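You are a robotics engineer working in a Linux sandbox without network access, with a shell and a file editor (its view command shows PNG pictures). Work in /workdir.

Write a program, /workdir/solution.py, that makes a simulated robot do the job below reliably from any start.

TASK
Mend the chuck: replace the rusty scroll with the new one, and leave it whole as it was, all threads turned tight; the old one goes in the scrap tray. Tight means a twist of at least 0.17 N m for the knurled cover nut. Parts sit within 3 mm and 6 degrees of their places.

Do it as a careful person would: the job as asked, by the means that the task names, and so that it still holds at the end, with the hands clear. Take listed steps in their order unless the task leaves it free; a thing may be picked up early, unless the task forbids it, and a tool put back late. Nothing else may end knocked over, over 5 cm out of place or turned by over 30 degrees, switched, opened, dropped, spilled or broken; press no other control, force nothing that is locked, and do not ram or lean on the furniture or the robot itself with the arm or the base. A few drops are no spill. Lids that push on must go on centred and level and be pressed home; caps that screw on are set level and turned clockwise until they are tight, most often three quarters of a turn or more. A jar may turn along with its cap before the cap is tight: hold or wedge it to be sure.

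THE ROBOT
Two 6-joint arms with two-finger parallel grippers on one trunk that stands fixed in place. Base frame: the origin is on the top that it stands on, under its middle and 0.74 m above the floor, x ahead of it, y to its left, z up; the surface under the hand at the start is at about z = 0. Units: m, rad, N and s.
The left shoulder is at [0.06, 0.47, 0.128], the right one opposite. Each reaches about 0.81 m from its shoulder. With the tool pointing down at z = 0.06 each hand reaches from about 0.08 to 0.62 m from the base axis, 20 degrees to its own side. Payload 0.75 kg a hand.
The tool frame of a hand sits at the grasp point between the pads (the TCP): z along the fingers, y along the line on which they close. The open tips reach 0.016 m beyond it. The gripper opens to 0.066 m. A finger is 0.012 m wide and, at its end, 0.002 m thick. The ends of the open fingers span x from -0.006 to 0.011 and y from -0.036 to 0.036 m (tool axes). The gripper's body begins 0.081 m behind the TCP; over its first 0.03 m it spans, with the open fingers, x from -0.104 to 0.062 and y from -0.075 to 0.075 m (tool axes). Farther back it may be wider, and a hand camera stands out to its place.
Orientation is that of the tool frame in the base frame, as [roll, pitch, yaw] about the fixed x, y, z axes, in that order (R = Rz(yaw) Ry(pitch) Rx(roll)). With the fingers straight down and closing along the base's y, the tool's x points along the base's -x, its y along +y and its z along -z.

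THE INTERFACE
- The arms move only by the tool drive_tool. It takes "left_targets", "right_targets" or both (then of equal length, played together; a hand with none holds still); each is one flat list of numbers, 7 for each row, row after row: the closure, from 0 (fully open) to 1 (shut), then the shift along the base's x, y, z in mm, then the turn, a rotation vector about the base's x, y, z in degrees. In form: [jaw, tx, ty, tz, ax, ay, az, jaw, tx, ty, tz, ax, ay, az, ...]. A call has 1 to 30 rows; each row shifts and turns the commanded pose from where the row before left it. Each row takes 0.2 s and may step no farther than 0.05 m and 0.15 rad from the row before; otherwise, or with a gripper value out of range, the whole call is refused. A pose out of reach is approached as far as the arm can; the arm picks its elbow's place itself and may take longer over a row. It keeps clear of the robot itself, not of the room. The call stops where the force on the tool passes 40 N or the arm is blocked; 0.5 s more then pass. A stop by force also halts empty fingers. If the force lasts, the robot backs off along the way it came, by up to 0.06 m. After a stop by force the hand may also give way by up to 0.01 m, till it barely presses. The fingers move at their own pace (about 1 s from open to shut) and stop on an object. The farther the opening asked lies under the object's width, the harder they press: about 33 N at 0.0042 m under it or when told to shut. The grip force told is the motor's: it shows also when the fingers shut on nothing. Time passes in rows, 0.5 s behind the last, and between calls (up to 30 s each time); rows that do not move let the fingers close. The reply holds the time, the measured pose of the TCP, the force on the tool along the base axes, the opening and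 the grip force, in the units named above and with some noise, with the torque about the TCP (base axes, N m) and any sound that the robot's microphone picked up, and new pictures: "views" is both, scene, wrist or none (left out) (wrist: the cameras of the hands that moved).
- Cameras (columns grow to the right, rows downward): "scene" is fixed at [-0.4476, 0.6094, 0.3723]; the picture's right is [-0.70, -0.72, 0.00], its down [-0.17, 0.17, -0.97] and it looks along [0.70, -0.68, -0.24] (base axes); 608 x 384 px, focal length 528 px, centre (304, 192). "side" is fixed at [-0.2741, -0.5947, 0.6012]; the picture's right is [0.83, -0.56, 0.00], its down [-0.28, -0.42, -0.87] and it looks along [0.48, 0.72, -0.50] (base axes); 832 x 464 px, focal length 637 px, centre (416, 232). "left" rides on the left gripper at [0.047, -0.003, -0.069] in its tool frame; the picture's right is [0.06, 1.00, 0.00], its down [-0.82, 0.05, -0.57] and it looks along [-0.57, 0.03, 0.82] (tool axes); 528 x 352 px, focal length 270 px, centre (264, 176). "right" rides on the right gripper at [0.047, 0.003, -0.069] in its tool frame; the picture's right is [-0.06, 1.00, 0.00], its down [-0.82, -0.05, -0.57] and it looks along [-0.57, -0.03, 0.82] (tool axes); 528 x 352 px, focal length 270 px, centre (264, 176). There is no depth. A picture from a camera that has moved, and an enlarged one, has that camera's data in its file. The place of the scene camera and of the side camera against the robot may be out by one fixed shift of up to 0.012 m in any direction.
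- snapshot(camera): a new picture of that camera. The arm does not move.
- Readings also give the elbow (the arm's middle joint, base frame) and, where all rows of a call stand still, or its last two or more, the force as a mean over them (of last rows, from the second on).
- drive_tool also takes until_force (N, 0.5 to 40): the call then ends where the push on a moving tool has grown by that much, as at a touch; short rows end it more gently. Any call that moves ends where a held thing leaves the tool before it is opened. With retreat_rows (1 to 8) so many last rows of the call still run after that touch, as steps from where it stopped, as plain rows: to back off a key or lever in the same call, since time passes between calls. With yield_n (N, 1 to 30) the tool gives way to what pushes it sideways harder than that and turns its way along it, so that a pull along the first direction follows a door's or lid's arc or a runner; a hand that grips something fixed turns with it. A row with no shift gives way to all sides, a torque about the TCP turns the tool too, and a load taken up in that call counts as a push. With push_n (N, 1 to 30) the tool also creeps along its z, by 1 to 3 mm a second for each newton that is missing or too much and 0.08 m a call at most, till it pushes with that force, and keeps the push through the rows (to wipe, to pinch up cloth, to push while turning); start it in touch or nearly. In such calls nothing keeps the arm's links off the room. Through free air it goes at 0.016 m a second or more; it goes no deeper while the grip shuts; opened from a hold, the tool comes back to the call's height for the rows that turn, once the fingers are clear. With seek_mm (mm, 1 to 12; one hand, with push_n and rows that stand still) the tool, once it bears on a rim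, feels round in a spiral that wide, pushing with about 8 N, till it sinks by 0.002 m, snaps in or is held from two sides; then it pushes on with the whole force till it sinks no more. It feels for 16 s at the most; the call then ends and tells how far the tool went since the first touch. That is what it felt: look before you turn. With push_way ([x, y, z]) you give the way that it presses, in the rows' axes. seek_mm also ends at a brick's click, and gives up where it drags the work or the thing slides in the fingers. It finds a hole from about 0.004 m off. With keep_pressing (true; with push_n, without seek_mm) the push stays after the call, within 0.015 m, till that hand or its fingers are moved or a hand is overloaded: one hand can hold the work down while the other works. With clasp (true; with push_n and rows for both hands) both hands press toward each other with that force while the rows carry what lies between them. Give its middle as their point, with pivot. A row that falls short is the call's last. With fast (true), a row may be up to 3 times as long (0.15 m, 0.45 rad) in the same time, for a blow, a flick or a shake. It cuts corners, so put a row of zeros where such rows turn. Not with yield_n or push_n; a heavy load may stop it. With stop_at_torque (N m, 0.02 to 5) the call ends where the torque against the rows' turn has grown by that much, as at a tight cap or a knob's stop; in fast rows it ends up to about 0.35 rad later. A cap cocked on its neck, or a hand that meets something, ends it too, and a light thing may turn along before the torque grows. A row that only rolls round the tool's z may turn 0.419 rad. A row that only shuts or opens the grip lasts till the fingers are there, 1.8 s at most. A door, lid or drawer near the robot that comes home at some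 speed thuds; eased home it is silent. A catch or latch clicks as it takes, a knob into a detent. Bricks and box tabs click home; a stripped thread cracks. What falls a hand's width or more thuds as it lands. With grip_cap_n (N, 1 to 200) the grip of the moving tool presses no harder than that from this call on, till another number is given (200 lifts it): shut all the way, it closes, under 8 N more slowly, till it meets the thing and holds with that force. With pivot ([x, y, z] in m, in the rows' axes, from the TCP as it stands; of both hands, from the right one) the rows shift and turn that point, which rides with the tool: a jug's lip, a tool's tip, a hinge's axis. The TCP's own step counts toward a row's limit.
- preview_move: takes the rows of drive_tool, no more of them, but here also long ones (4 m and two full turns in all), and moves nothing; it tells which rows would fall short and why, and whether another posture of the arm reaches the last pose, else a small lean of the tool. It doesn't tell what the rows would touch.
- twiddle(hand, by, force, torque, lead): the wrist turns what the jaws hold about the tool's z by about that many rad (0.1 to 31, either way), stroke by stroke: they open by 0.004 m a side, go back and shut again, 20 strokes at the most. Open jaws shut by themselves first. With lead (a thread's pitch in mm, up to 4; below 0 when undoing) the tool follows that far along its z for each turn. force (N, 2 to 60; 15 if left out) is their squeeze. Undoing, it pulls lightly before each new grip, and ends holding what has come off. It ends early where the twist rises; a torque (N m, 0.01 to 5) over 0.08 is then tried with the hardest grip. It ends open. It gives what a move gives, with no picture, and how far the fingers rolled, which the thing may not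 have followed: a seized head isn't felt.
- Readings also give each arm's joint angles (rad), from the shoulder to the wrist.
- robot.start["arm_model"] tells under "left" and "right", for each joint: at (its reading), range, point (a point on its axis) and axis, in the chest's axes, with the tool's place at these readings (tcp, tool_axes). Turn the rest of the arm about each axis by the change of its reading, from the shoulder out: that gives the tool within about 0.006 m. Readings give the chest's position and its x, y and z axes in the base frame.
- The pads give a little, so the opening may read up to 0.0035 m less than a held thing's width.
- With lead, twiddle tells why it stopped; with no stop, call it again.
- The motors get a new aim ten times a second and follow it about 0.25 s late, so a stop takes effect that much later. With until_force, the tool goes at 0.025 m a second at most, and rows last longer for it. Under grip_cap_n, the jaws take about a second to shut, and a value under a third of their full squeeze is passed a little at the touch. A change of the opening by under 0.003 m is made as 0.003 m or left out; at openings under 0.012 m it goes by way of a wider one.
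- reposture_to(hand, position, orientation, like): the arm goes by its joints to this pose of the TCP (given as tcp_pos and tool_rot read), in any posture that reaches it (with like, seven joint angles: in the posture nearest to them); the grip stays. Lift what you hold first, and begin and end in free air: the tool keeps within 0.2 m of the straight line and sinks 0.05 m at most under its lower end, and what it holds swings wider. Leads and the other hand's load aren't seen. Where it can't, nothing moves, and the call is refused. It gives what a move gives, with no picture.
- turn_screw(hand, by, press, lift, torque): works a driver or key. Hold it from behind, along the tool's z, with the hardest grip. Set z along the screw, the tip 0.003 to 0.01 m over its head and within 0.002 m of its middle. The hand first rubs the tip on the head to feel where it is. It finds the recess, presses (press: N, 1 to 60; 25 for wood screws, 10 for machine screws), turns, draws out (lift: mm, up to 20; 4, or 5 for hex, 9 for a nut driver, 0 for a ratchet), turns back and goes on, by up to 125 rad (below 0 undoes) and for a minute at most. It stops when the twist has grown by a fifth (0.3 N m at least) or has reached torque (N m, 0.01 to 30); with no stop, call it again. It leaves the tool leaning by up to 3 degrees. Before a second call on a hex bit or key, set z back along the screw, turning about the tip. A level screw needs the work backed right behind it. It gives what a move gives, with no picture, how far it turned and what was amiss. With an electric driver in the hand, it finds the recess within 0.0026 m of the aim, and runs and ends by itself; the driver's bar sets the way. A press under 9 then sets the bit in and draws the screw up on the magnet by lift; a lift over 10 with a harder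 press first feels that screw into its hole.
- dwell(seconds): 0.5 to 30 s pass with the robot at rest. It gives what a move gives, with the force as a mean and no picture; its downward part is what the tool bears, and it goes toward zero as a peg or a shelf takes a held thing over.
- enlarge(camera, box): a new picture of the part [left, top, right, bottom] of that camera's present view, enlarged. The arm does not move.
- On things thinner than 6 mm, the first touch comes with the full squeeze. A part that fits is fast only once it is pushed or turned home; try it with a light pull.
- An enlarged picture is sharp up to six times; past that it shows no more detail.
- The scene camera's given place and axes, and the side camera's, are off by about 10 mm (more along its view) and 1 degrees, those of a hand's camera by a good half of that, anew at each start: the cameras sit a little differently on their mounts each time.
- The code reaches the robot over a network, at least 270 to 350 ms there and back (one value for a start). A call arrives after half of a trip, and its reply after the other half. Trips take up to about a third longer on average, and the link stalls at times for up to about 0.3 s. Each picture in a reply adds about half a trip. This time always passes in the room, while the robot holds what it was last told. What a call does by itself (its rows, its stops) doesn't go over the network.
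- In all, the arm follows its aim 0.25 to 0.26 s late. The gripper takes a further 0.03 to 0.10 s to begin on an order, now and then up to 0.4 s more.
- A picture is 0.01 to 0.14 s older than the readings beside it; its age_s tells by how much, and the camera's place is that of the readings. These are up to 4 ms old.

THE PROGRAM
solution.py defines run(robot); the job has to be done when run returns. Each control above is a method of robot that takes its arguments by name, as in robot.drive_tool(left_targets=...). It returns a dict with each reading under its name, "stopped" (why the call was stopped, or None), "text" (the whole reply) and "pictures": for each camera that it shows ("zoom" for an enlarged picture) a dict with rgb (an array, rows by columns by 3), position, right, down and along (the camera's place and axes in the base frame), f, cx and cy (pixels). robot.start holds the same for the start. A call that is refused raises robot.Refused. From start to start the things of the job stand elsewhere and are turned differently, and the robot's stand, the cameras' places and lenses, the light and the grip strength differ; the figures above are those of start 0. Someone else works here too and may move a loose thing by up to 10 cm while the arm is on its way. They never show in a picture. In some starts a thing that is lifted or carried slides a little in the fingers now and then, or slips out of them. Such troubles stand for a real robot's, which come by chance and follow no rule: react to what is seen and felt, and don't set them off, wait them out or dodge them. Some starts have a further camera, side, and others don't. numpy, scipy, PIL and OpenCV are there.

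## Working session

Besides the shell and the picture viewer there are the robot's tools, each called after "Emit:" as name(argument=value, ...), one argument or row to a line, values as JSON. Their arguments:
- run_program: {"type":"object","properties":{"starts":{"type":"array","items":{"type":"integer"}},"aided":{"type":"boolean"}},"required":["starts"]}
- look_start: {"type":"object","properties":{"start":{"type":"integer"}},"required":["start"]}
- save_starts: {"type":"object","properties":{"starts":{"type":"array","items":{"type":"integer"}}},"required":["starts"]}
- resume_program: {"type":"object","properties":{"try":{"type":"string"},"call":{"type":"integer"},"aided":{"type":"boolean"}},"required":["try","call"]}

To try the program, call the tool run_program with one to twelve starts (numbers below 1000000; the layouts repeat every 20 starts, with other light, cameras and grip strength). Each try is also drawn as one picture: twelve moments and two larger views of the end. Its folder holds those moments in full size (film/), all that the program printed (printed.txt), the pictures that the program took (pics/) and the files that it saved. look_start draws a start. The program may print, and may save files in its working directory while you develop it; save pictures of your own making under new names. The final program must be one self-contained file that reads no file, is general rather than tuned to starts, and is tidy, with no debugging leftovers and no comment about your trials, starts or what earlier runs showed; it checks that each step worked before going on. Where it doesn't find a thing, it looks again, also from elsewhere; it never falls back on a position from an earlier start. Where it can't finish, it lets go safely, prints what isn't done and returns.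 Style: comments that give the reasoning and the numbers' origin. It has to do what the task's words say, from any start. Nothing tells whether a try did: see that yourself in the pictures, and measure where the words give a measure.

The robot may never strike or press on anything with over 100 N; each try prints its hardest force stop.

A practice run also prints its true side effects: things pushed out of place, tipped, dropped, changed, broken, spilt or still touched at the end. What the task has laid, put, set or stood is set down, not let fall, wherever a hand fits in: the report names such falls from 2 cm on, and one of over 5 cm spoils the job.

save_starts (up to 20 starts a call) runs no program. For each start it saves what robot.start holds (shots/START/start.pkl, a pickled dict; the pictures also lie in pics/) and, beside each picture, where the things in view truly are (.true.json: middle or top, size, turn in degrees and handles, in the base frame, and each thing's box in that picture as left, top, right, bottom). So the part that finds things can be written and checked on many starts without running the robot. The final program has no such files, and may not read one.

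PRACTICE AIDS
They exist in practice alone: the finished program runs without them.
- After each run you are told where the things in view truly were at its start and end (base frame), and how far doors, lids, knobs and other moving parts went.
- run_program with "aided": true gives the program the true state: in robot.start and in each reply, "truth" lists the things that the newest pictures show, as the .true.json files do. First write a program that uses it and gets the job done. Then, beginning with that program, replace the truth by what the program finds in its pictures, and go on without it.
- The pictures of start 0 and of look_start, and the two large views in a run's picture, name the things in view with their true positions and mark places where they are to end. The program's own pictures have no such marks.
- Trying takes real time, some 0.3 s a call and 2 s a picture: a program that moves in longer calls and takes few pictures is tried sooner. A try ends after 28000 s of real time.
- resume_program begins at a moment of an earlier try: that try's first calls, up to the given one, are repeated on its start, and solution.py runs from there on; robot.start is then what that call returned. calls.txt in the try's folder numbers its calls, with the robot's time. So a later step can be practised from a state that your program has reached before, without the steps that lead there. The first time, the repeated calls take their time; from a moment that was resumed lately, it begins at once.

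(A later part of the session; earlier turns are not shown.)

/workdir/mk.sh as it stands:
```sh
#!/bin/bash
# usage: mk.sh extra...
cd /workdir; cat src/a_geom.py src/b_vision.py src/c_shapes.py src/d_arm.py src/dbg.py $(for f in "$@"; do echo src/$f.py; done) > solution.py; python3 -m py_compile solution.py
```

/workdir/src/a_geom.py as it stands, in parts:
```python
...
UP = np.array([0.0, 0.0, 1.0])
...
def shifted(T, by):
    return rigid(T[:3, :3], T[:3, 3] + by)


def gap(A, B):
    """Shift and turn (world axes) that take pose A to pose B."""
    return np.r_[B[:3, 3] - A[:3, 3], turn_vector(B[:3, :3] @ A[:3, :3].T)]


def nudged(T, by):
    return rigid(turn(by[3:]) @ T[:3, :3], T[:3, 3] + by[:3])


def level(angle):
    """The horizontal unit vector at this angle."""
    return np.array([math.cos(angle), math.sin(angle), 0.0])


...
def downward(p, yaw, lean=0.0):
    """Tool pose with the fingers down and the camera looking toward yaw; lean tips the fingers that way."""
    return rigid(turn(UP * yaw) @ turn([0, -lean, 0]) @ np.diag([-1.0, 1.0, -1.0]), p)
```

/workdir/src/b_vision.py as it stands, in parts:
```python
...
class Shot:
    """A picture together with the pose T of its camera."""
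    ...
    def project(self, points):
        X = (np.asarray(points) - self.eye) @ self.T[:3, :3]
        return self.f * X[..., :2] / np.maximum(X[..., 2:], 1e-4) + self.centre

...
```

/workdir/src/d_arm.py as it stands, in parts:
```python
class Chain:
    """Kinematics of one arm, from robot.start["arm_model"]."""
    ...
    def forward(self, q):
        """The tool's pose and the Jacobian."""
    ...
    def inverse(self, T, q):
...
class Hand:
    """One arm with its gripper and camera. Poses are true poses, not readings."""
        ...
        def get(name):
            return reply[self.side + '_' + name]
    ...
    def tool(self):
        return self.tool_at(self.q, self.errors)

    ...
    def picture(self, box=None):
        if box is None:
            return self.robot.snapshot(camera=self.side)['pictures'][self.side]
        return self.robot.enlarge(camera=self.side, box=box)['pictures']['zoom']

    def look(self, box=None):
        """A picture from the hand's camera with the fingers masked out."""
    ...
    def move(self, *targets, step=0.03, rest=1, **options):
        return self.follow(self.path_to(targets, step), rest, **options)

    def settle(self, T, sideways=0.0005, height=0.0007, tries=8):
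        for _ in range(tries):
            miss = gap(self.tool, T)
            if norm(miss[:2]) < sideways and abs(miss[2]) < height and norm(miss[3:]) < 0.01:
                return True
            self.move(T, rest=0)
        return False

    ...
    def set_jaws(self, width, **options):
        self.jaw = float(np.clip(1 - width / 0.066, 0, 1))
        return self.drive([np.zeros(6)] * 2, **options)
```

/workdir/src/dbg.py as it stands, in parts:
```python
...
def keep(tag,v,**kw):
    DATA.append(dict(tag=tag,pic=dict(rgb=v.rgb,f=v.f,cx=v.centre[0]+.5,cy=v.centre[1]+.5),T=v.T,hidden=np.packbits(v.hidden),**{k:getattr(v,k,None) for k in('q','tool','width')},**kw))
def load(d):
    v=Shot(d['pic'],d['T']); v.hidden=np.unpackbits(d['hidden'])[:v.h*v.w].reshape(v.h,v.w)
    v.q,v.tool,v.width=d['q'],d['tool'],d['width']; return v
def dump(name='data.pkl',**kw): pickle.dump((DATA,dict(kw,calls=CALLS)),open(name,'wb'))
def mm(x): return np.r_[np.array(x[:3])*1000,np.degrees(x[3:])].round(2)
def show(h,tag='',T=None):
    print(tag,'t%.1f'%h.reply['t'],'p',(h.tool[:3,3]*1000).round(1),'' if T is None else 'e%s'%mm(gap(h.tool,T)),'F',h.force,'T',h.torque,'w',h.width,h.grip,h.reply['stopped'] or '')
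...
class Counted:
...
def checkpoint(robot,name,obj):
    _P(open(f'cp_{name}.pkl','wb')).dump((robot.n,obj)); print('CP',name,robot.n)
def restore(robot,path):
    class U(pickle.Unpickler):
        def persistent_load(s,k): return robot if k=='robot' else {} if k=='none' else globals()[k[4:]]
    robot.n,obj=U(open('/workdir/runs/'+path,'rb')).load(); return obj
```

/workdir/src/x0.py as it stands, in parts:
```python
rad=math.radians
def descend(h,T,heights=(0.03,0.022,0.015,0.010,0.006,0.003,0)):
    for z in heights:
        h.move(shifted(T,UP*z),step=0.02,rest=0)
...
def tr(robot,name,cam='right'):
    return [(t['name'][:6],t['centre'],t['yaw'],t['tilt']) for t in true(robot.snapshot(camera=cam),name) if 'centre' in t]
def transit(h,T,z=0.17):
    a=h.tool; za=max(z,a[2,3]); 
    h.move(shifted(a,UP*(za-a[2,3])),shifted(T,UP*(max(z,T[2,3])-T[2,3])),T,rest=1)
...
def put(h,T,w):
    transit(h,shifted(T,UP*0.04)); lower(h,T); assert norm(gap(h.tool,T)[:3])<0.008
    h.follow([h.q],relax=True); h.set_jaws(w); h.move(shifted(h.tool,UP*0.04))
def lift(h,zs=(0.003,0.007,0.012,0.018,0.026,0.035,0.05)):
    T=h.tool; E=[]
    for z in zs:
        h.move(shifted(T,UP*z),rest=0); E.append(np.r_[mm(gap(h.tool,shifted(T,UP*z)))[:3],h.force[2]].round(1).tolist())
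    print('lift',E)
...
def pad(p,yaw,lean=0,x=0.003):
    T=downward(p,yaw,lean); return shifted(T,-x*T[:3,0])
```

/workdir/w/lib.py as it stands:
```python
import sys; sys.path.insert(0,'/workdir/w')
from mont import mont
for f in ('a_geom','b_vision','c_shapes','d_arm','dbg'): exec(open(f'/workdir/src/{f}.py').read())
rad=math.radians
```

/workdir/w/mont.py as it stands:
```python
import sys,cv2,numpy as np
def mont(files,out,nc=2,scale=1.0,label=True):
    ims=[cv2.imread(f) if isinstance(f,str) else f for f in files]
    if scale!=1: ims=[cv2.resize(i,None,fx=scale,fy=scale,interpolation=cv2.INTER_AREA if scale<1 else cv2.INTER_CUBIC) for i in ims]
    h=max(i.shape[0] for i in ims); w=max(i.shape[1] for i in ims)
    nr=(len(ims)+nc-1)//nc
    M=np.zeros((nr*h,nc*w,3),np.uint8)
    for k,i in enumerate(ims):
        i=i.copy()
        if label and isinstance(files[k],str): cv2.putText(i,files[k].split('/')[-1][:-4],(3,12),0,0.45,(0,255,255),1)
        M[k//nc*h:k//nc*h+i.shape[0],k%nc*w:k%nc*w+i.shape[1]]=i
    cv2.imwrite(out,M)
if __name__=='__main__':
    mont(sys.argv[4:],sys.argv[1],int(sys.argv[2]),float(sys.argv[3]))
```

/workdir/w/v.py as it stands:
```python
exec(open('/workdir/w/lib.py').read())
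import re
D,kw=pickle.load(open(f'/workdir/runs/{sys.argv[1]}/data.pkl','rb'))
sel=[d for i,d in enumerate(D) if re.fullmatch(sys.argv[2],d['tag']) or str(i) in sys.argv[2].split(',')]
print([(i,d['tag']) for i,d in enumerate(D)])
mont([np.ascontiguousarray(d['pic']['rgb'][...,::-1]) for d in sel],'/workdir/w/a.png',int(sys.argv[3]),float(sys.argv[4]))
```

View /workdir/w/a.png

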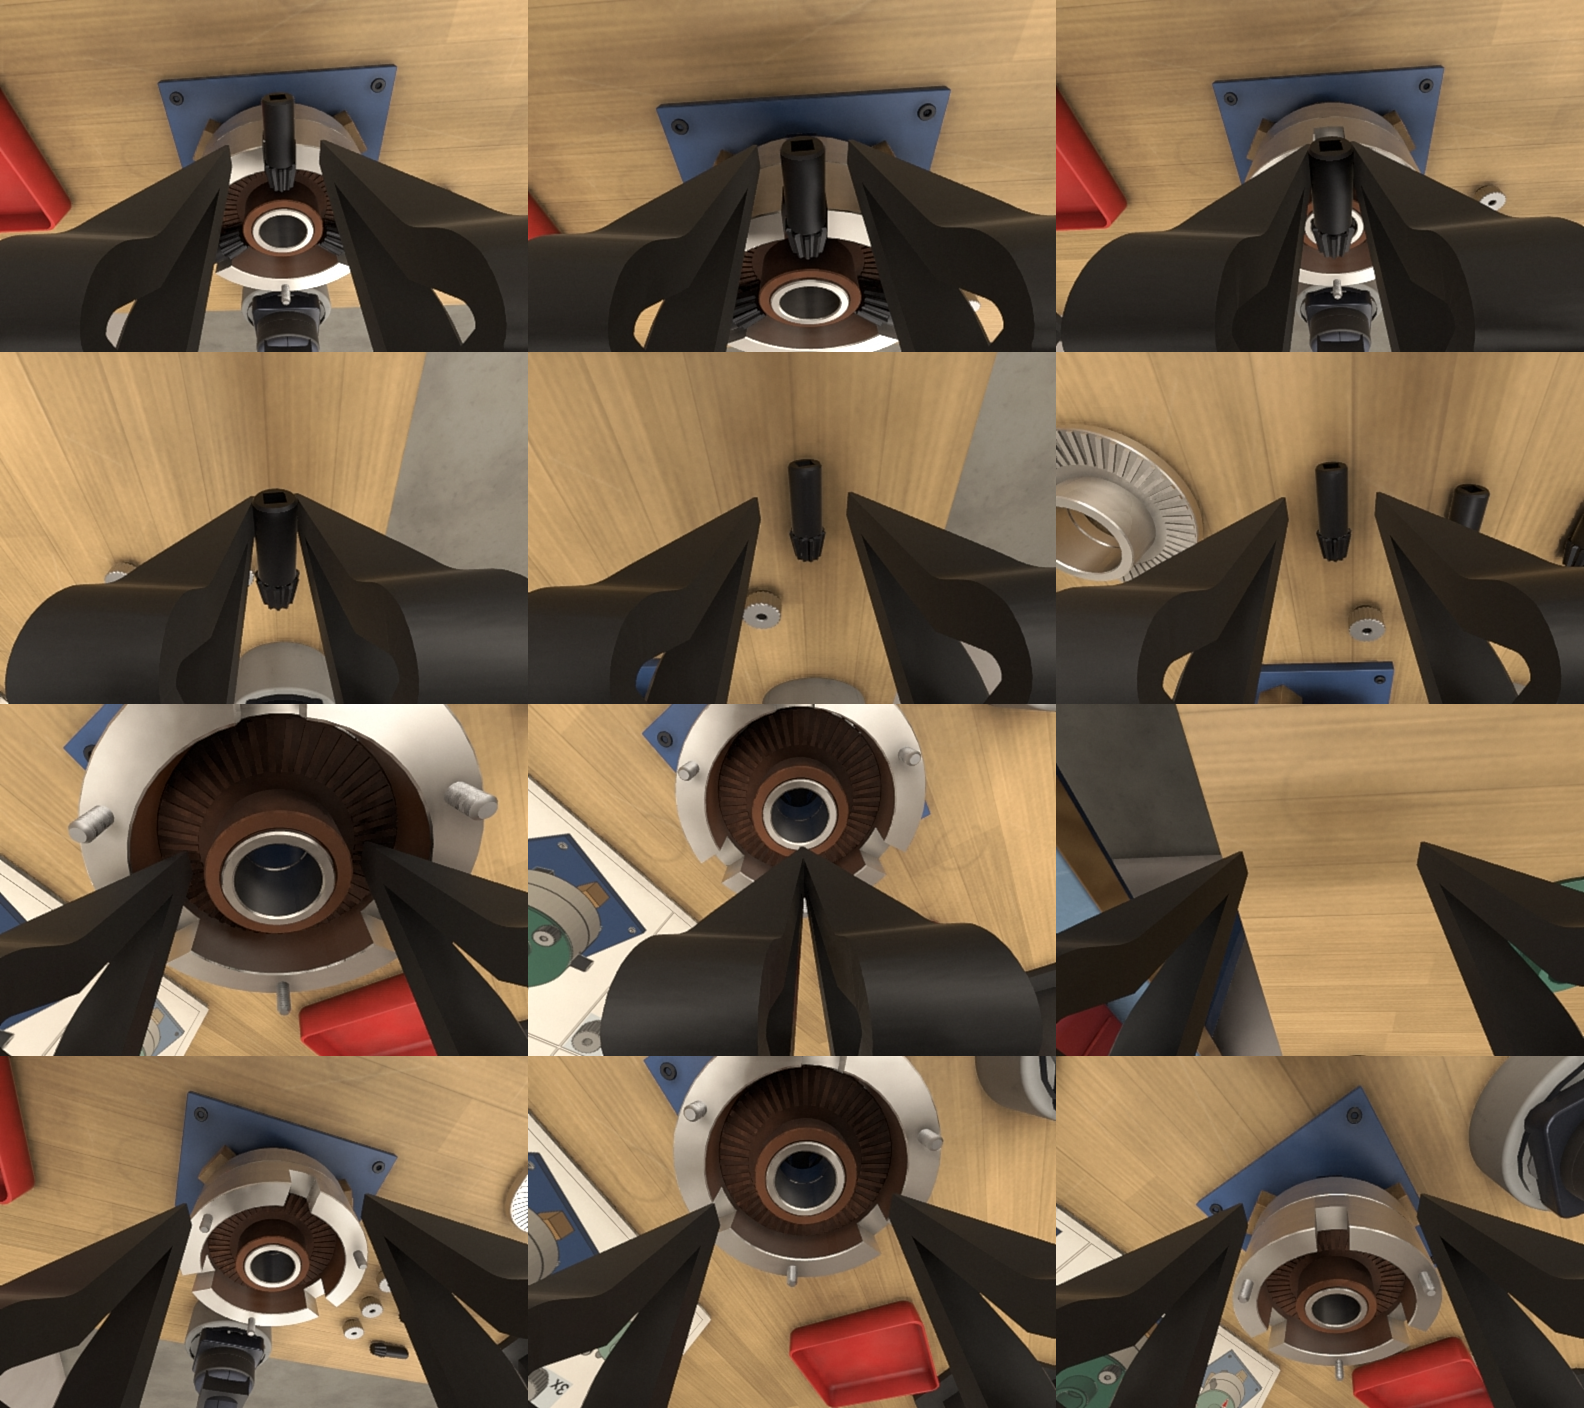

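```bash
cd /workdir; cat > w/an3.py <<'EOF'
exec(open('/workdir/w/lib.py').read())
D,kw=pickle.load(open(f'/workdir/runs/{sys.argv[1]}/data.pkl','rb'))
LOG,am,cp=pickle.load(open('runs/012_start0/log.pkl','rb')); ch=Chain({'arm_model':am,'chest position':cp},'right')
aim=None; out=[]
for name,k,r in kw['calls']:
    if name!='drive_tool' or 'right_targets' not in k: continue
    q=np.array(r['right_joint angles'])[Chain.JOINTS]
    rows=np.array(k['right_targets']).reshape(-1,7)
    if aim is None: aim=ch.forward(q+Hand.SAG)[0]; qa0=q+Hand.SAG; q0=q; continue
    for x in rows: aim=nudged(aim,np.r_[x[1:4]/1000,np.radians(x[4:])])
    qa=ch.inverse(aim,q)
    if float(sys.argv[2])<r['t']<float(sys.argv[3]):
        print('%.1f'%r['t'],len(rows),'daim',((qa-qa0)*1000).round().astype(int),'dq',((q-q0)*1000).round().astype(int),'D',((qa-q)*1000).round().astype(int),'z',r['right_tcp_pos'][2],'F',r['right_ft_force'][2],r['right_gripper_width'],r['stopped'] or '')
    qa0,q0=qa,q
EOF
python3 w/an3.py 017_start0 760 786; echo;  python3 w/an3.py 017_start0 660 672
```

```text
762.4 12 daim [  39   62   11   -3  -64 1086] dq [  30   35    8   -6  -68 1073] D [ 4  4 -4 -4 -5  6] z 0.1484 F 1.8 0.0655 
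764.8 5 daim [ -2  20  19   9 -40 177] dq [  2  17  27   4 -44 182] D [  0   7 -12   1   0   0] z 0.1326 F 2.7 0.0655 
765.9 1 daim [ -3   7  26   5 -28  -6] dq [  0   9  24   7 -24   0] D [ -4   5 -10  -1  -4  -5] z 0.1212 F 1.8 0.0655 
767.0 1 daim [ -3   4  20  -5 -27  -5] dq [  0   3  19   0 -30  -2] D [-6  6 -9 -6 -1 -8] z 0.1141 F 2.9 0.0655 
768.0 1 daim [ -3   6  15  -1 -18  -2] dq [  0   7  12  -4 -14  -2] D [-9  5 -6 -3 -5 -8] z 0.1071 F 2.8 0.0655 
769.0 1 daim [ -2   4  13   4 -18  -1] dq [ -4   4  16   2 -19  -1] D [-7  4 -9 -1 -4 -8] z 0.1009 F 2.1 0.0655 
770.1 1 daim [  0   3   6   0 -10   0] dq [ 0  3  4  0 -7  0] D [-7  4 -7 -1 -7 -7] z 0.0985 F 2.5 0.0655 
771.1 1 daim [  1   3   8   0 -12   0] dq [  0   2  14   0 -19   0] D [ -6   5 -12  -1   0  -8] z 0.0935 F 2.3 0.0655 
772.2 1 daim [ 4  4  0 -1 -1  0] dq [ 0  0  3  0 -7  0] D [ -2   9 -15  -2   6  -7] z 0.0916 F 2.7 0.0655 
774.3 2 daim [0 0 0 0 0 0] dq [ 0  0  2  2  0 -4] D [ -2   9 -17  -4   6  -3] z 0.0914 F 1.7 0.0495 
775.9 1 daim [  0 -16 -10   0   8   0] dq [ 2  2 -2 -2  3  0] D [ -4  -9 -25  -2  11  -4] z 0.0916 F -6.3 0.0495 
776.9 1 daim [ -1  -8 -11   2  16   0] dq [  0   0 -10   2  14   2] D [ -5 -17 -26  -2  13  -5] z 0.0945 F -9.4 0.0495 
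778.0 1 daim [ -1 -12 -11   1  16  -1] dq [ -2   0 -13   2  16  -2] D [ -4 -29 -25  -3  13  -5] z 0.0983 F -9.3 0.0495 
779.0 1 daim [  0 -16 -12  -1  18   0] dq [  0 -25 -10  -2  26   0] D [ -4 -20 -27  -2   5  -5] z 0.1126 F -3.2 0.0507 
780.5 1 daim [ -1  11 -19   1  21   0] dq [  0   0 -12  -5   9   2] D [ -4  -9 -34   3  17  -6] z 0.1168 F 1.7 0.0 stopped in row 1 (right hand): the held thing left the tool; the commanded pose is now the measured one
781.6 1 daim [  0 -15 -29   5  34  -1] dq [  0  -1 -11   8  24   0] D [ -5 -22 -52   0  28  -8] z 0.1203 F -3.5 0.0 
782.6 1 daim [ -1  -6 -44  -5  40  -1] dq [  0  -6 -47  -1  42   0] D [ -5 -22 -49  -3  25  -8] z 0.1371 F -3.3 0.0 
783.6 1 daim [  0  -6 -37  -2  45  -1] dq [  0 -10 -30   0  40   0] D [ -6 -19 -56  -5  30  -9] z 0.1506 F -3.5 0.0 

661.7 2 daim [0 0 0 0 0 0] dq [ 0 -2 -2 -2  0  0] D [ -3 -30  -5   8 -12 -12] z 0.0925 F -0.8 0.0148 
662.7 1 daim [ 0 -2 -8  0  9  0] dq [ 0  0  0  0  2 -2] D [ -3 -32 -13   8  -5 -10] z 0.0928 F -2.3 0.0148 
663.7 1 daim [  0  -3 -17   0  19   1] dq [  1  -2 -17   0  23   0] D [ -4 -33 -13   8 -10  -9] z 0.0986 F -4.9 0.0148 
664.9 1 daim [ -1  -4 -13   0  13   1] dq [  0   0 -21   0  19   0] D [ -4 -37  -5   8 -16  -8] z 0.105 F -2.7 0.0148 
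665.9 1 daim [ -1  -5 -11   0  16   1] dq [ 0 -3 -9  2 14  0] D [ -5 -39  -7   6 -14  -7] z 0.1099 F -4.5 0.0148 
666.9 1 daim [ -1  -4 -24  -2  25   1] dq [  0  -9 -16   0  16   0] D [ -6 -34 -14   5  -5  -6] z 0.1193 F -4.3 0.0148 
668.0 1 daim [  0  16 -35  -2  35   1] dq [  0  -2 -27  -4  31   2] D [ -6 -16 -22   7  -1  -7] z 0.1278 F -3.2 0.0148 
669.0 1 daim [ -1   7 -62   5  56  -1] dq [  0  -2 -70   4  61   2] D [ -7  -6 -14   8  -6  -9] z 0.1498 F -3.9 0.0148 
```

```bash
cd /workdir; python3 - <<'EOF'
import pickle
D,kw=pickle.load(open('runs/017_start0/data.pkl','rb'))
for n,k,r in kw['calls']:
    if 773<r.get('t',0)<783 and n=='drive_tool': print({a:b for a,b in r.items() if not a.startswith(('left','chest','right_j','right_e'))})
EOF
cat > src/x6.py <<'EOF'
def run(robot):
    robot=Counted(robot); R,L,C=restore(robot,'017_start0/cp_empty.pkl'); c=C[:3,3]
    T=pad(c+UP*0.088,rad(60)); transit(R,shifted(T,UP*0.04),0.14); descend(R,T); R.settle(T,0.0007,0.0012); show(R,'scroll',T); keep('scroll_pre',R.look())
    R.set_jaws(0); show(R,'grip',T); keep('scroll_grip',R.look())
    for z in (0.003,0.007,0.012,0.018,0.026,0.035,0.045,0.06):
        R.move(shifted(T,UP*z),rest=0); show(R,'lift',shifted(T,UP*z)); print(tr(robot,'rusty'))
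    keep('scroll_held',R.look())
    if R.width>0.04:
        put(R,pad(np.array([0.22,-0.58,0.033]),rad(0)),0.066); keep('scroll_table',R.look()); print(tr(robot,'rusty'))
        for yaw,z,back in ((0,.19,.03),(130,.17,.02),(200,.15,.07),(70,.14,0.0),(60,.12,.08)):
            transit(R,downward(c-back*level(rad(yaw))+UP*z,rad(yaw)),0.15); keep('empty',R.look())
    checkpoint(robot,'empty',(R,L,C)); dump()
EOF
./mk.sh x0 x6
```

```text
{'stopped': None, 't': 774.3, 'right_tcp_pos': [0.1717, -0.0054, 0.0914], 'right_tool_rot': [3.065, -0.03, -2.081], 'right_ft_force': [-1.1, -4.1, 1.7], 'right_mean force': [-0.26, -1.49, 2.3], 'right_torque': [0.39, 0.18, 0.05], 'right_gripper_width': 0.0495, 'right_gripper_force': 32.9, "right joints allow a turn about the tool's z of": [2.793, -3.142]}
{'stopped': None, 't': 775.9, 'right_tcp_pos': [0.1716, -0.0057, 0.0916], 'right_tool_rot': [3.066, -0.033, -2.079], 'right_ft_force': [-0.6, -3.8, -6.3], 'right_torque': [0.31, 0.08, 0.0], 'right_gripper_width': 0.0495, 'right_gripper_force': 33.3, "right joints allow a turn about the tool's z of": [2.793, -3.142]}
{'stopped': None, 't': 776.9, 'right_tcp_pos': [0.1713, -0.0057, 0.0945], 'right_tool_rot': [3.067, -0.037, -2.079], 'right_ft_force': [-1.6, -2.4, -9.4], 'right_torque': [0.27, -0.05, 0.03], 'right_gripper_width': 0.0495, 'right_gripper_force': 33.0, "right joints allow a turn about the tool's z of": [2.793, -3.142]}
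{'stopped': None, 't': 778.0, 'right_tcp_pos': [0.1713, -0.0056, 0.0983], 'right_tool_rot': [3.067, -0.04, -2.079], 'right_ft_force': [0.3, 0.9, -9.3], 'right_torque': [0.22, -0.11, -0.06], 'right_gripper_width': 0.0495, 'right_gripper_force': 33.1, "right joints allow a turn about the tool's z of": [2.793, -3.142]}
{'stopped': None, 't': 779.0, 'right_tcp_pos': [0.1709, -0.0071, 0.1126], 'right_tool_rot': [3.065, -0.03, -2.075], 'right_ft_force': [0.3, 0.3, -3.2], 'right_torque': [0.12, 0.03, 0.07], 'right_gripper_width': 0.0507, 'right_gripper_force': 0.1, "right joints allow a turn about the tool's z of": [2.793, -3.142]}
{'stopped': 'stopped in row 1 (right hand): the held thing left the tool; the commanded pose is now the measured one', 't': 780.5, 'right_tcp_pos': [0.1721, -0.0061, 0.1168], 'right_tool_rot': [3.068, -0.026, -2.075], 'right_ft_force': [0.3, 4.5, 1.7], 'right_torque': [-0.09, 0.07, 0.0], 'right_gripper_width': 0.0, 'right_gripper_force': 19.8, "right joints allow a turn about the tool's z of": [2.793, -3.142], 'stopped in row 1 (right hand)': 'the held thing left the tool; the commanded pose is now the measured one'}
{'stopped': None, 't': 781.6, 'right_tcp_pos': [0.1699, -0.0078, 0.1203], 'right_tool_rot': [3.063, -0.042, -2.073], 'right_ft_force': [0.7, 0.9, -3.5], 'right_torque': [0.05, -0.08, 0.01], 'right_gripper_width': 0.0, 'right_gripper_force': 19.8, "right joints allow a turn about the tool's z of": [2.793, -3.142]}
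{'stopped': None, 't': 782.6, 'right_tcp_pos': [0.1709, -0.0051, 0.1371], 'right_tool_rot': [3.061, -0.03, -2.07], 'right_ft_force': [-0.4, 0.5, -3.3], 'right_torque': [0.07, -0.03, -0.07], 'right_gripper_width': 0.0, 'right_gripper_force': 20.4, "right joints allow a turn about the tool's z of": [2.793, -3.142]}
```

Emit:
resume_program(
  try="017_start0",
  call=533,
  aided=true,
)

```text
start 0: the program ran to its end; ended at 865 s after 36 calls; force stops 4, the hardest at 54 N; side effects: none; picture: runs/018_start0/film.png
truly, at the start (base frame, m): new scroll middle [0.262, -0.243, 0.016], turned 164.0 degrees; green back cover middle [0.17, 0.0, 0.1], turned -90.0 degrees; bevel pinion middle [0.226, 0.0, 0.077], turned 89.0 degrees; bevel pinion middle [0.142, 0.049, 0.077], turned -150.0 degrees; bevel pinion middle [0.142, -0.049, 0.077], turned 151.0 degrees; knurled cover nut middle [0.198, -0.048, 0.1], turned -90.0 degrees; knurled cover nut middle [0.198, 0.048, 0.1], turned -90.0 degrees; knurled cover nut middle [0.114, 0.0, 0.1], turned -90.0 degrees; scrap top [0.2, 0.28, 0.004], turned -90.0 degrees; leaflet middle [0.44, -0.061, 0.133], turned -91.0 degrees; scrap tray middle [0.2, 0.28, 0.016], turned -90.0 degrees
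truly, at the end (base frame, m): new scroll middle [0.262, -0.243, 0.016], turned 164.0 degrees; green back cover middle [0.333, -0.421, 0.012], turned -119.0 degrees; bevel pinion middle [0.0, -0.223, 0.009], turned 11.0 degrees; bevel pinion middle [0.07, -0.222, 0.009], turned 10.0 degrees; bevel pinion middle [0.148, -0.241, 0.009], turned 174.0 degrees; knurled cover nut middle [0.031, -0.152, 0.008], turned 67.0 degrees; knurled cover nut middle [0.076, -0.152, 0.008], turned 61.0 degrees; knurled cover nut middle [0.121, -0.149, 0.008], turned 51.0 degrees; rusty scroll middle [0.22, -0.579, 0.016], turned -150.0 degrees; scrap top [0.2, 0.28, 0.004], turned -90.0 degrees; leaflet middle [0.44, -0.061, 0.133], turned -91.0 degrees; scrap tray middle [0.2, 0.28, 0.016], turned -90.0 degrees; box of nitrile gloves middle [0.53, 0.48, 0.033], turned -85.0 degrees
scroll t848.9 p [171.1   3.2  88.7] e[ 0.36 -0.56 -0.67  0.04 -0.09  0.02] F [ 0.8  2.8 -1.8] T [-0.08 -0.01  0.06] w 0.0655 0.1 
grip t851.0 p [172.3   4.   89.1] e[-0.78 -1.37 -1.1  -0.28  0.08  0.09] F [ 1.05  6.61 -0.77] T [-0.82 -0.68 -0.25] w 0.0378 32.5 
lift t852.6 p [172.3   3.9  89. ] e[-0.75 -1.32  1.98 -0.33  0.09  0.09] F [ 2.9 13.1 -3.7] T [-0.52 -0.26 -0.16] w 0.0378 33.0 
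[('rusty ', [0.22, -0.579, 0.016], -150.0, 0)]
lift t854.1 p [172.3   3.8  89. ] e[-0.76 -1.25  5.98 -0.32  0.09  0.09] F [  1.6   7.3 -16.3] T [ 0.37 -0.45 -0.03] w 0.0378 33.3 
[('rusty ', [0.22, -0.579, 0.016], -150.0, 0)]
lift t855.6 p [172.3   4.   89.2] e[-0.8  -1.42 10.83  0.34 -0.23 -0.08] F [  0.1   6.4 -31.5] T [ 0.83 -0.46 -0.1 ] w 0.0378 32.5 
[('rusty ', [0.22, -0.579, 0.016], -150.0, 0)]
lift t857.3 p [172.3   4.1  89. ] e[-0.77 -1.48 17.05  0.81 -0.42  0.08] F [1.8 7.5 4.3] T [-0.52 -0.27  0.02] w 0.0378 32.9 stopped in row 1 (right hand): the force on the tool passed its limit at 54 N (the readings are from after the stop); the commanded pose is now the measured one
[('rusty ', [0.22, -0.579, 0.016], -150.0, 0)]
lift t858.8 p [172.3   3.9  89.1] e[-0.83 -1.3  24.87  0.75 -0.4   0.09] F [  1.2   7.9 -28. ] T [ 0.61  0.33 -0.12] w 0.0378 32.8 
[('rusty ', [0.22, -0.579, 0.016], -150.0, 0)]
lift t860.5 p [172.2   4.2  89.1] e[-0.72 -1.59 33.94  1.13 -0.45  0.16] F [0.9 6.5 4.6] T [-0.59 -0.29  0.01] w 0.0378 32.9 stopped in row 2 (right hand): the force on the tool passed its limit at 54 N (the readings are from after the stop); the commanded pose is now the measured one
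[('rusty ', [0.22, -0.579, 0.016], -150.0, 0)]
lift t862.5 p [172.3   4.1  89.1] e[-0.78 -1.51 43.92  1.16 -0.36  0.25] F [ 0.  -2.1  0.5] T [ 0.56  0.33 -0.05] w 0.0378 33.0 stopped in row 2 (right hand): the force on the tool passed its limit at 46 N (the readings are from after the stop); the commanded pose is now the measured one
[('rusty ', [0.22, -0.579, 0.016], -150.0, 0)]
lift t864.3 p [172.4   4.3  89.2] e[-0.86 -1.68 58.84  2.53 -0.9   0.51] F [2.1 8.1 5.2] T [-0.54 -0.29  0.07] w 0.0378 33.4 stopped in row 2 (right hand): the force on the tool passed its limit at 54 N (the readings are from after the stop); the commanded pose is now the measured one
[('rusty ', [0.22, -0.579, 0.016], -150.0, 0)]
CP empty 569
```

```bash
cd /workdir; cat > src/x7.py <<'EOF'
def run(robot):
    robot=Counted(robot); R,L,C=restore(robot,'017_start0/cp_empty.pkl'); c=C[:3,3]
    print(tr(robot,'scroll'))
    for yaw,z,back in ((0,.19,.03),(130,.17,.02),(200,.15,.07),(70,.14,0.0),(60,.12,.08)):
        transit(R,downward(c-back*level(rad(yaw))+UP*z,rad(yaw)),0.15); keep('empty',R.look())
    s=np.array([.262,-.243,0])
    for yaw,z,back in ((30,.2,.0),(120,.12,.03),(60,.08,0.0)):
        transit(R,downward(s-back*level(rad(yaw))+UP*z,rad(yaw)),0.15); keep('new',R.look())
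    T=pad(s+UP*0.033,rad(60)); descend(R,T); R.settle(T,0.0007,0.0012); show(R,'scroll',T); keep('scroll_pre',R.look())
    R.set_jaws(0); show(R,'grip',T); keep('scroll_grip',R.look()); lift(R,(.004,.01,.02)); keep('scroll_held',R.look())
    T=pad(c+UP*0.088,rad(60)); transit(R,shifted(T,UP*0.045),0.145); keep('scroll_held',R.look()); print(tr(robot,'new sc')); show(R,'over',T)
    checkpoint(robot,'over',(R,L,C))
    for off in (0,0.0015,0.003):
        P=shifted(T,[off,0,0]); R.move(shifted(P,UP*0.05)); out=[]
        for z in (.044,.04,.037,.034,.031,.028,.025,.02,.015,.01,.005,0):
            R.move(shifted(P,UP*z),rest=0); out.append([z*1000,*mm(gap(T,R.tool))[:3],R.force[2]])
            if R.force[2]>10: break
        print(off,np.array(out).round(1).T); print(tr(robot,'new sc'))
        if off==0: keep('scroll_down',R.look())
        if R.width<0.04 or R.grip<5: break
        for z in range(6):
            if R.tool[2,3]>0.13 or R.force[2]<-25: break
            R.move(shifted(R.tool,UP*0.012))
    dump()
EOF
./mk.sh x0 x7
```

```text
(no output)
```

Emit:
resume_program(
  try="017_start0",
  call=533,
  aided=true,
)

```text
start 0: the program ran to its end; ended at 904 s after 53 calls; force stops 0; side effects: none; picture: runs/019_start0/film.png
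truly, at the start (base frame, m): new scroll middle [0.262, -0.243, 0.016], turned 164.0 degrees; green back cover middle [0.17, 0.0, 0.1], turned -90.0 degrees; bevel pinion middle [0.226, 0.0, 0.077], turned 89.0 degrees; bevel pinion middle [0.142, 0.049, 0.077], turned -150.0 degrees; bevel pinion middle [0.142, -0.049, 0.077], turned 151.0 degrees; knurled cover nut middle [0.198, -0.048, 0.1], turned -90.0 degrees; knurled cover nut middle [0.198, 0.048, 0.1], turned -90.0 degrees; knurled cover nut middle [0.114, 0.0, 0.1], turned -90.0 degrees; scrap top [0.2, 0.28, 0.004], turned -90.0 degrees; leaflet middle [0.44, -0.061, 0.133], turned -91.0 degrees; scrap tray middle [0.2, 0.28, 0.016], turned -90.0 degrees
truly, at the end (base frame, m): new scroll middle [0.263, -0.246, 0.016], turned 163.0 degrees; green back cover middle [0.333, -0.421, 0.012], turned -119.0 degrees; bevel pinion middle [0.0, -0.223, 0.009], turned 11.0 degrees; bevel pinion middle [0.07, -0.222, 0.009], turned 10.0 degrees; bevel pinion middle [0.148, -0.241, 0.009], turned 174.0 degrees; knurled cover nut middle [0.031, -0.152, 0.008], turned 67.0 degrees; knurled cover nut middle [0.076, -0.152, 0.008], turned 61.0 degrees; knurled cover nut middle [0.121, -0.149, 0.008], turned 51.0 degrees; rusty scroll middle [0.22, -0.579, 0.016], turned -150.0 degrees; scrap top [0.2, 0.28, 0.004], turned -90.0 degrees; leaflet middle [0.44, -0.061, 0.133], turned -91.0 degrees; scrap tray middle [0.2, 0.28, 0.016], turned -90.0 degrees; box of nitrile gloves middle [0.53, 0.48, 0.033], turned -85.0 degrees
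[('new sc', [0.262, -0.243, 0.016], 164.0, 0), ('rusty ', [0.22, -0.579, 0.016], -150.0, 0)]
scroll t878.0 p [ 263.1 -240.7   32.2] e[ 0.39  0.31  0.82  0.13 -0.13 -0.09] F [ 4.1  4.3 -2.7] T [ 0.04 -0.05  0.08] w 0.0655 0.1 
grip t880.5 p [ 262.3 -241.3   32.9] e[ 1.23  0.92  0.1   0.15 -0.02  0.54] F [ 2.53  2.57 -0.41] T [0.28 0.17 0.05] w 0.0495 32.5 
lift [[1.9, 1.9, 3.7, -7.5], [0.5, 0.5, 2.0, -10.6], [0.6, 1.3, 1.0, -10.1]]
[('new sc', [0.263, -0.246, 0.016], 163.0, 0)]
over t886.9 p [ 263.3 -242.6  143.3] e[-91.75 245.22 -55.29  -0.25   0.69   0.87] F [-1.2 -0.5  1.2] T [-0.03  0.01  0.02] w 0.0 26.0 stopped in row 4 (right hand): the held thing left the tool; the commanded pose is now the measured one
CP over 571
0 [[44.  40.  37.  34.  31.  28.  25.  20.  15.  10.   5.   0. ]
 [ 0.4  0.7  0.4 -0.9 -0.8  0.3  0.6 -0.5 -0.6 -0.5 -0.4 -0.2]
 [ 1.4  1.1  0.3 -0.5 -0.5 -0.6  0.1 -0.3  0.6  0.2  1.1 -0.6]
 [44.9 39.6 34.9 33.  30.1 28.2 24.8 19.1 15.1  8.8  5.8  0. ]
 [-0.7  2.3  1.5  0.1  2.7  1.4  2.7  2.   2.8  2.2  3.   2.9]]
[('new sc', [0.263, -0.246, 0.016], 163.0, 0)]
```

```bash
cd /workdir; python3 w/v.py 019_start0 0,2,3,4,5,7,9,10,11 3 1
```

```text
[(0, 'empty'), (1, 'empty'), (2, 'empty'), (3, 'empty'), (4, 'empty'), (5, 'new'), (6, 'new'), (7, 'new'), (8, 'scroll_pre'), (9, 'scroll_grip'), (10, 'scroll_held'), (11, 'scroll_held'), (12, 'scroll_down')]
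```

View /workdir/w/a.png

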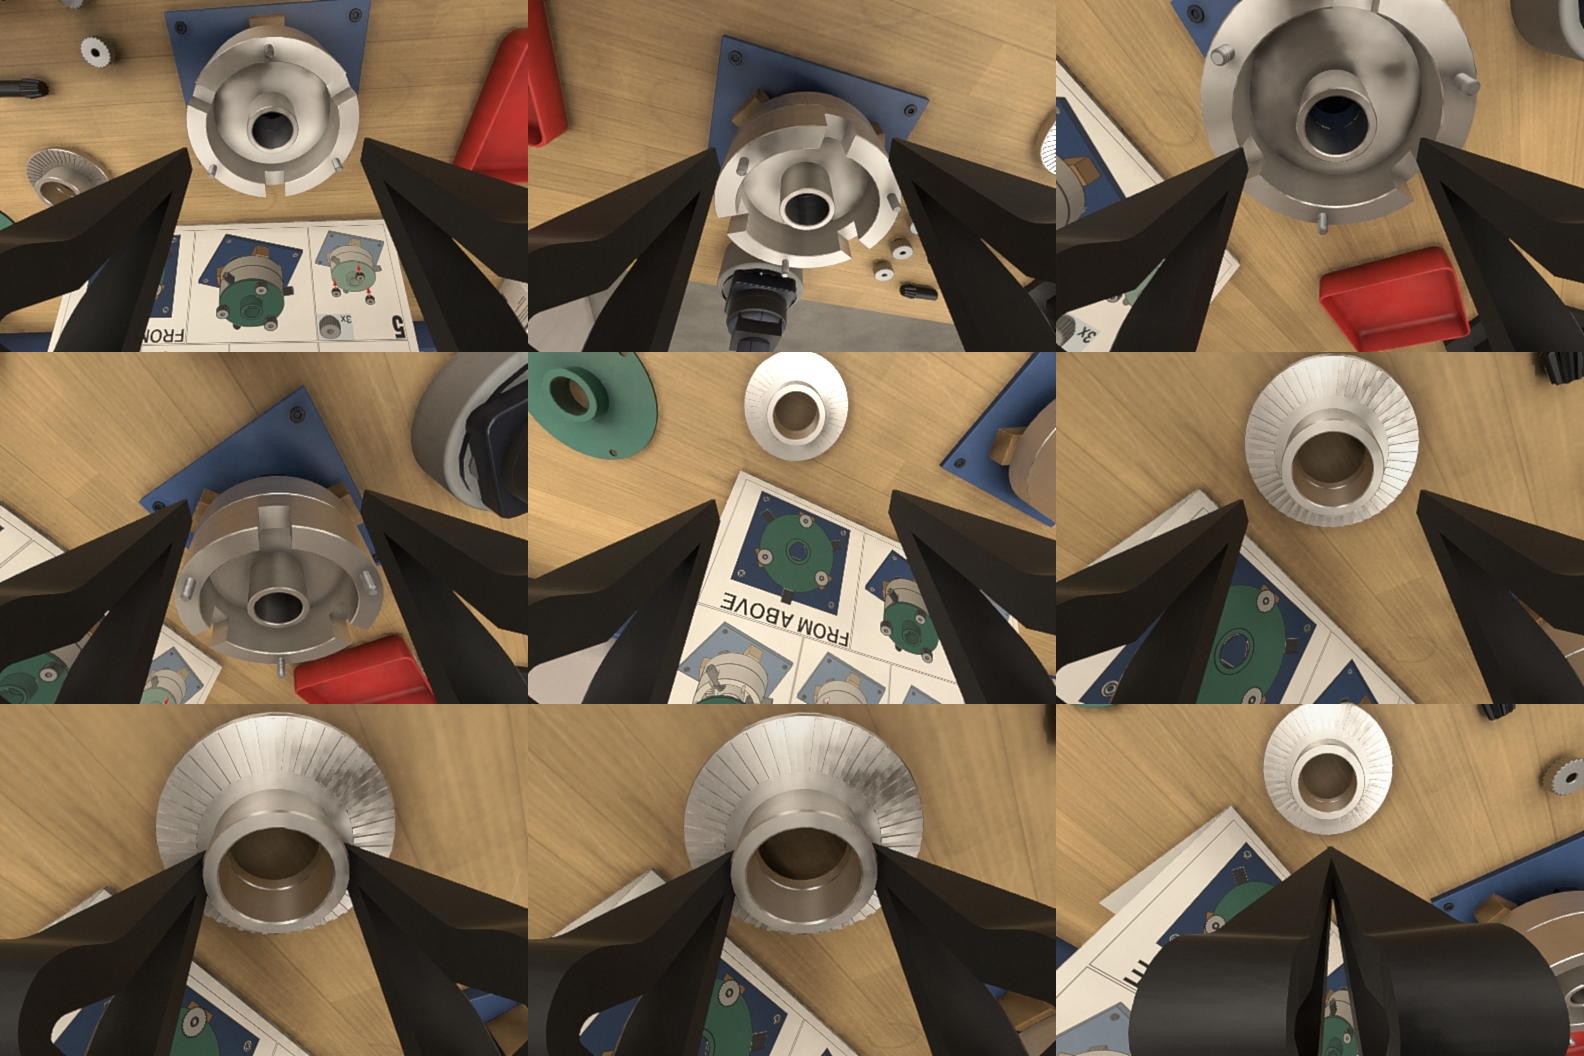

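```bash
cd /workdir; cat > src/x8.py <<'EOF'
def zoom(h,p,half):
    v=Shot(PIC,h.tool@h.mount); u=v.project(p); s=half*270/((p-v.eye)@v.T[:3,2]); s=max(s,30)
    l=int(np.clip(u[0]-1.5*s,0,527-3*s)); t=int(np.clip(u[1]-s,0,351-2*s))
    return h.look([l,t,int(l+3*s),int(t+2*s)])
def run(robot):
    global PIC
    robot=Counted(robot); R,L,C=restore(robot,'017_start0/cp_empty.pkl'); c=C[:3,3]; PIC=R.picture()
    for name,p,half,views in (('nut',[.076,-.152,.008],.018,((120,.07,0),(100,.035,.06),(60,.035,.12))),('pin',[.07,-.222,.009],.035,((90,.08,0),(180,.08,0),(0,.045,.07),(-90,.08,0))),
            ('new',[.262,-.243,.016],.055,((-60,.12,0),(-20,.05,.10),(-50,.04,.16))),('cover',[.333,-.421,.012],.07,((0,.14,0),(90,.12,0.03),(-60,.06,.10))),('body',c+UP*.08,.07,((0,.2,0),(120,.14,.06),(60,.11,.12),(30,.14,.04)))):
        p=np.array(p)
        for yaw,z,back in views:
            transit(R,downward(p*[1,1,0]-back*level(rad(yaw))+UP*z,rad(yaw)),0.15); keep(name,zoom(R,p,half),p=p); keep('w'+name,R.look(),p=p)
    print(tr(robot,''))
    dump()
EOF
./mk.sh x0 x8
```

```text
(no output)
```

Emit:
resume_program(
  try="017_start0",
  call=533,
  aided=true,
)

```text
start 0: the program ran to its end; ended at 928 s after 54 calls; force stops 0; side effects: none; picture: runs/020_start0/film.png
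truly, at the start (base frame, m): new scroll middle [0.262, -0.243, 0.016], turned 164.0 degrees; green back cover middle [0.17, 0.0, 0.1], turned -90.0 degrees; bevel pinion middle [0.226, 0.0, 0.077], turned 89.0 degrees; bevel pinion middle [0.142, 0.049, 0.077], turned -150.0 degrees; bevel pinion middle [0.142, -0.049, 0.077], turned 151.0 degrees; knurled cover nut middle [0.198, -0.048, 0.1], turned -90.0 degrees; knurled cover nut middle [0.198, 0.048, 0.1], turned -90.0 degrees; knurled cover nut middle [0.114, 0.0, 0.1], turned -90.0 degrees; scrap top [0.2, 0.28, 0.004], turned -90.0 degrees; leaflet middle [0.44, -0.061, 0.133], turned -91.0 degrees; scrap tray middle [0.2, 0.28, 0.016], turned -90.0 degrees
truly, at the end (base frame, m): new scroll middle [0.262, -0.243, 0.016], turned 164.0 degrees; green back cover middle [0.333, -0.421, 0.012], turned -119.0 degrees; bevel pinion middle [0.0, -0.223, 0.009], turned 11.0 degrees; bevel pinion middle [0.07, -0.222, 0.009], turned 10.0 degrees; bevel pinion middle [0.148, -0.241, 0.009], turned 174.0 degrees; knurled cover nut middle [0.031, -0.152, 0.008], turned 67.0 degrees; knurled cover nut middle [0.076, -0.152, 0.008], turned 61.0 degrees; knurled cover nut middle [0.121, -0.149, 0.008], turned 51.0 degrees; rusty scroll middle [0.22, -0.579, 0.016], turned -150.0 degrees; scrap top [0.2, 0.28, 0.004], turned -90.0 degrees; scrap tray middle [0.2, 0.28, 0.016], turned -90.0 degrees; leaflet middle [0.44, -0.061, 0.133], turned -91.0 degrees; box of nitrile gloves middle [0.53, 0.48, 0.033], turned -85.0 degrees
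[('new sc', [0.262, -0.243, 0.016], 164.0, 0), ('green ', [0.333, -0.421, 0.012], -119.0, 0), ('bevel ', [0.0, -0.223, 0.009], 11.0, 93), ('bevel ', [0.07, -0.222, 0.009], 10.0, 93), ('bevel ', [0.148, -0.241, 0.009], 174.0, 93), ('knurle', [0.031, -0.152, 0.008], 67.0, 0), ('knurle', [0.076, -0.152, 0.008], 61.0, 0), ('knurle', [0.121, -0.149, 0.008], 51.0, 0), ('rusty ', [0.22, -0.579, 0.016], -150.0, 0), ('scrap ', [0.2, 0.28, 0.016], -90.0, 0), ('leafle', [0.44, -0.061, 0.133], -91.0, 0), ('box of', [0.53, 0.48, 0.033], -85.0, 0)]
```

```bash
cd /workdir; python3 w/v.py 020_start0 0,2,4,6,8,10,14,16,18,20,22,24,26,28,30 3 1 >/dev/null
```

```text
(no output)
```

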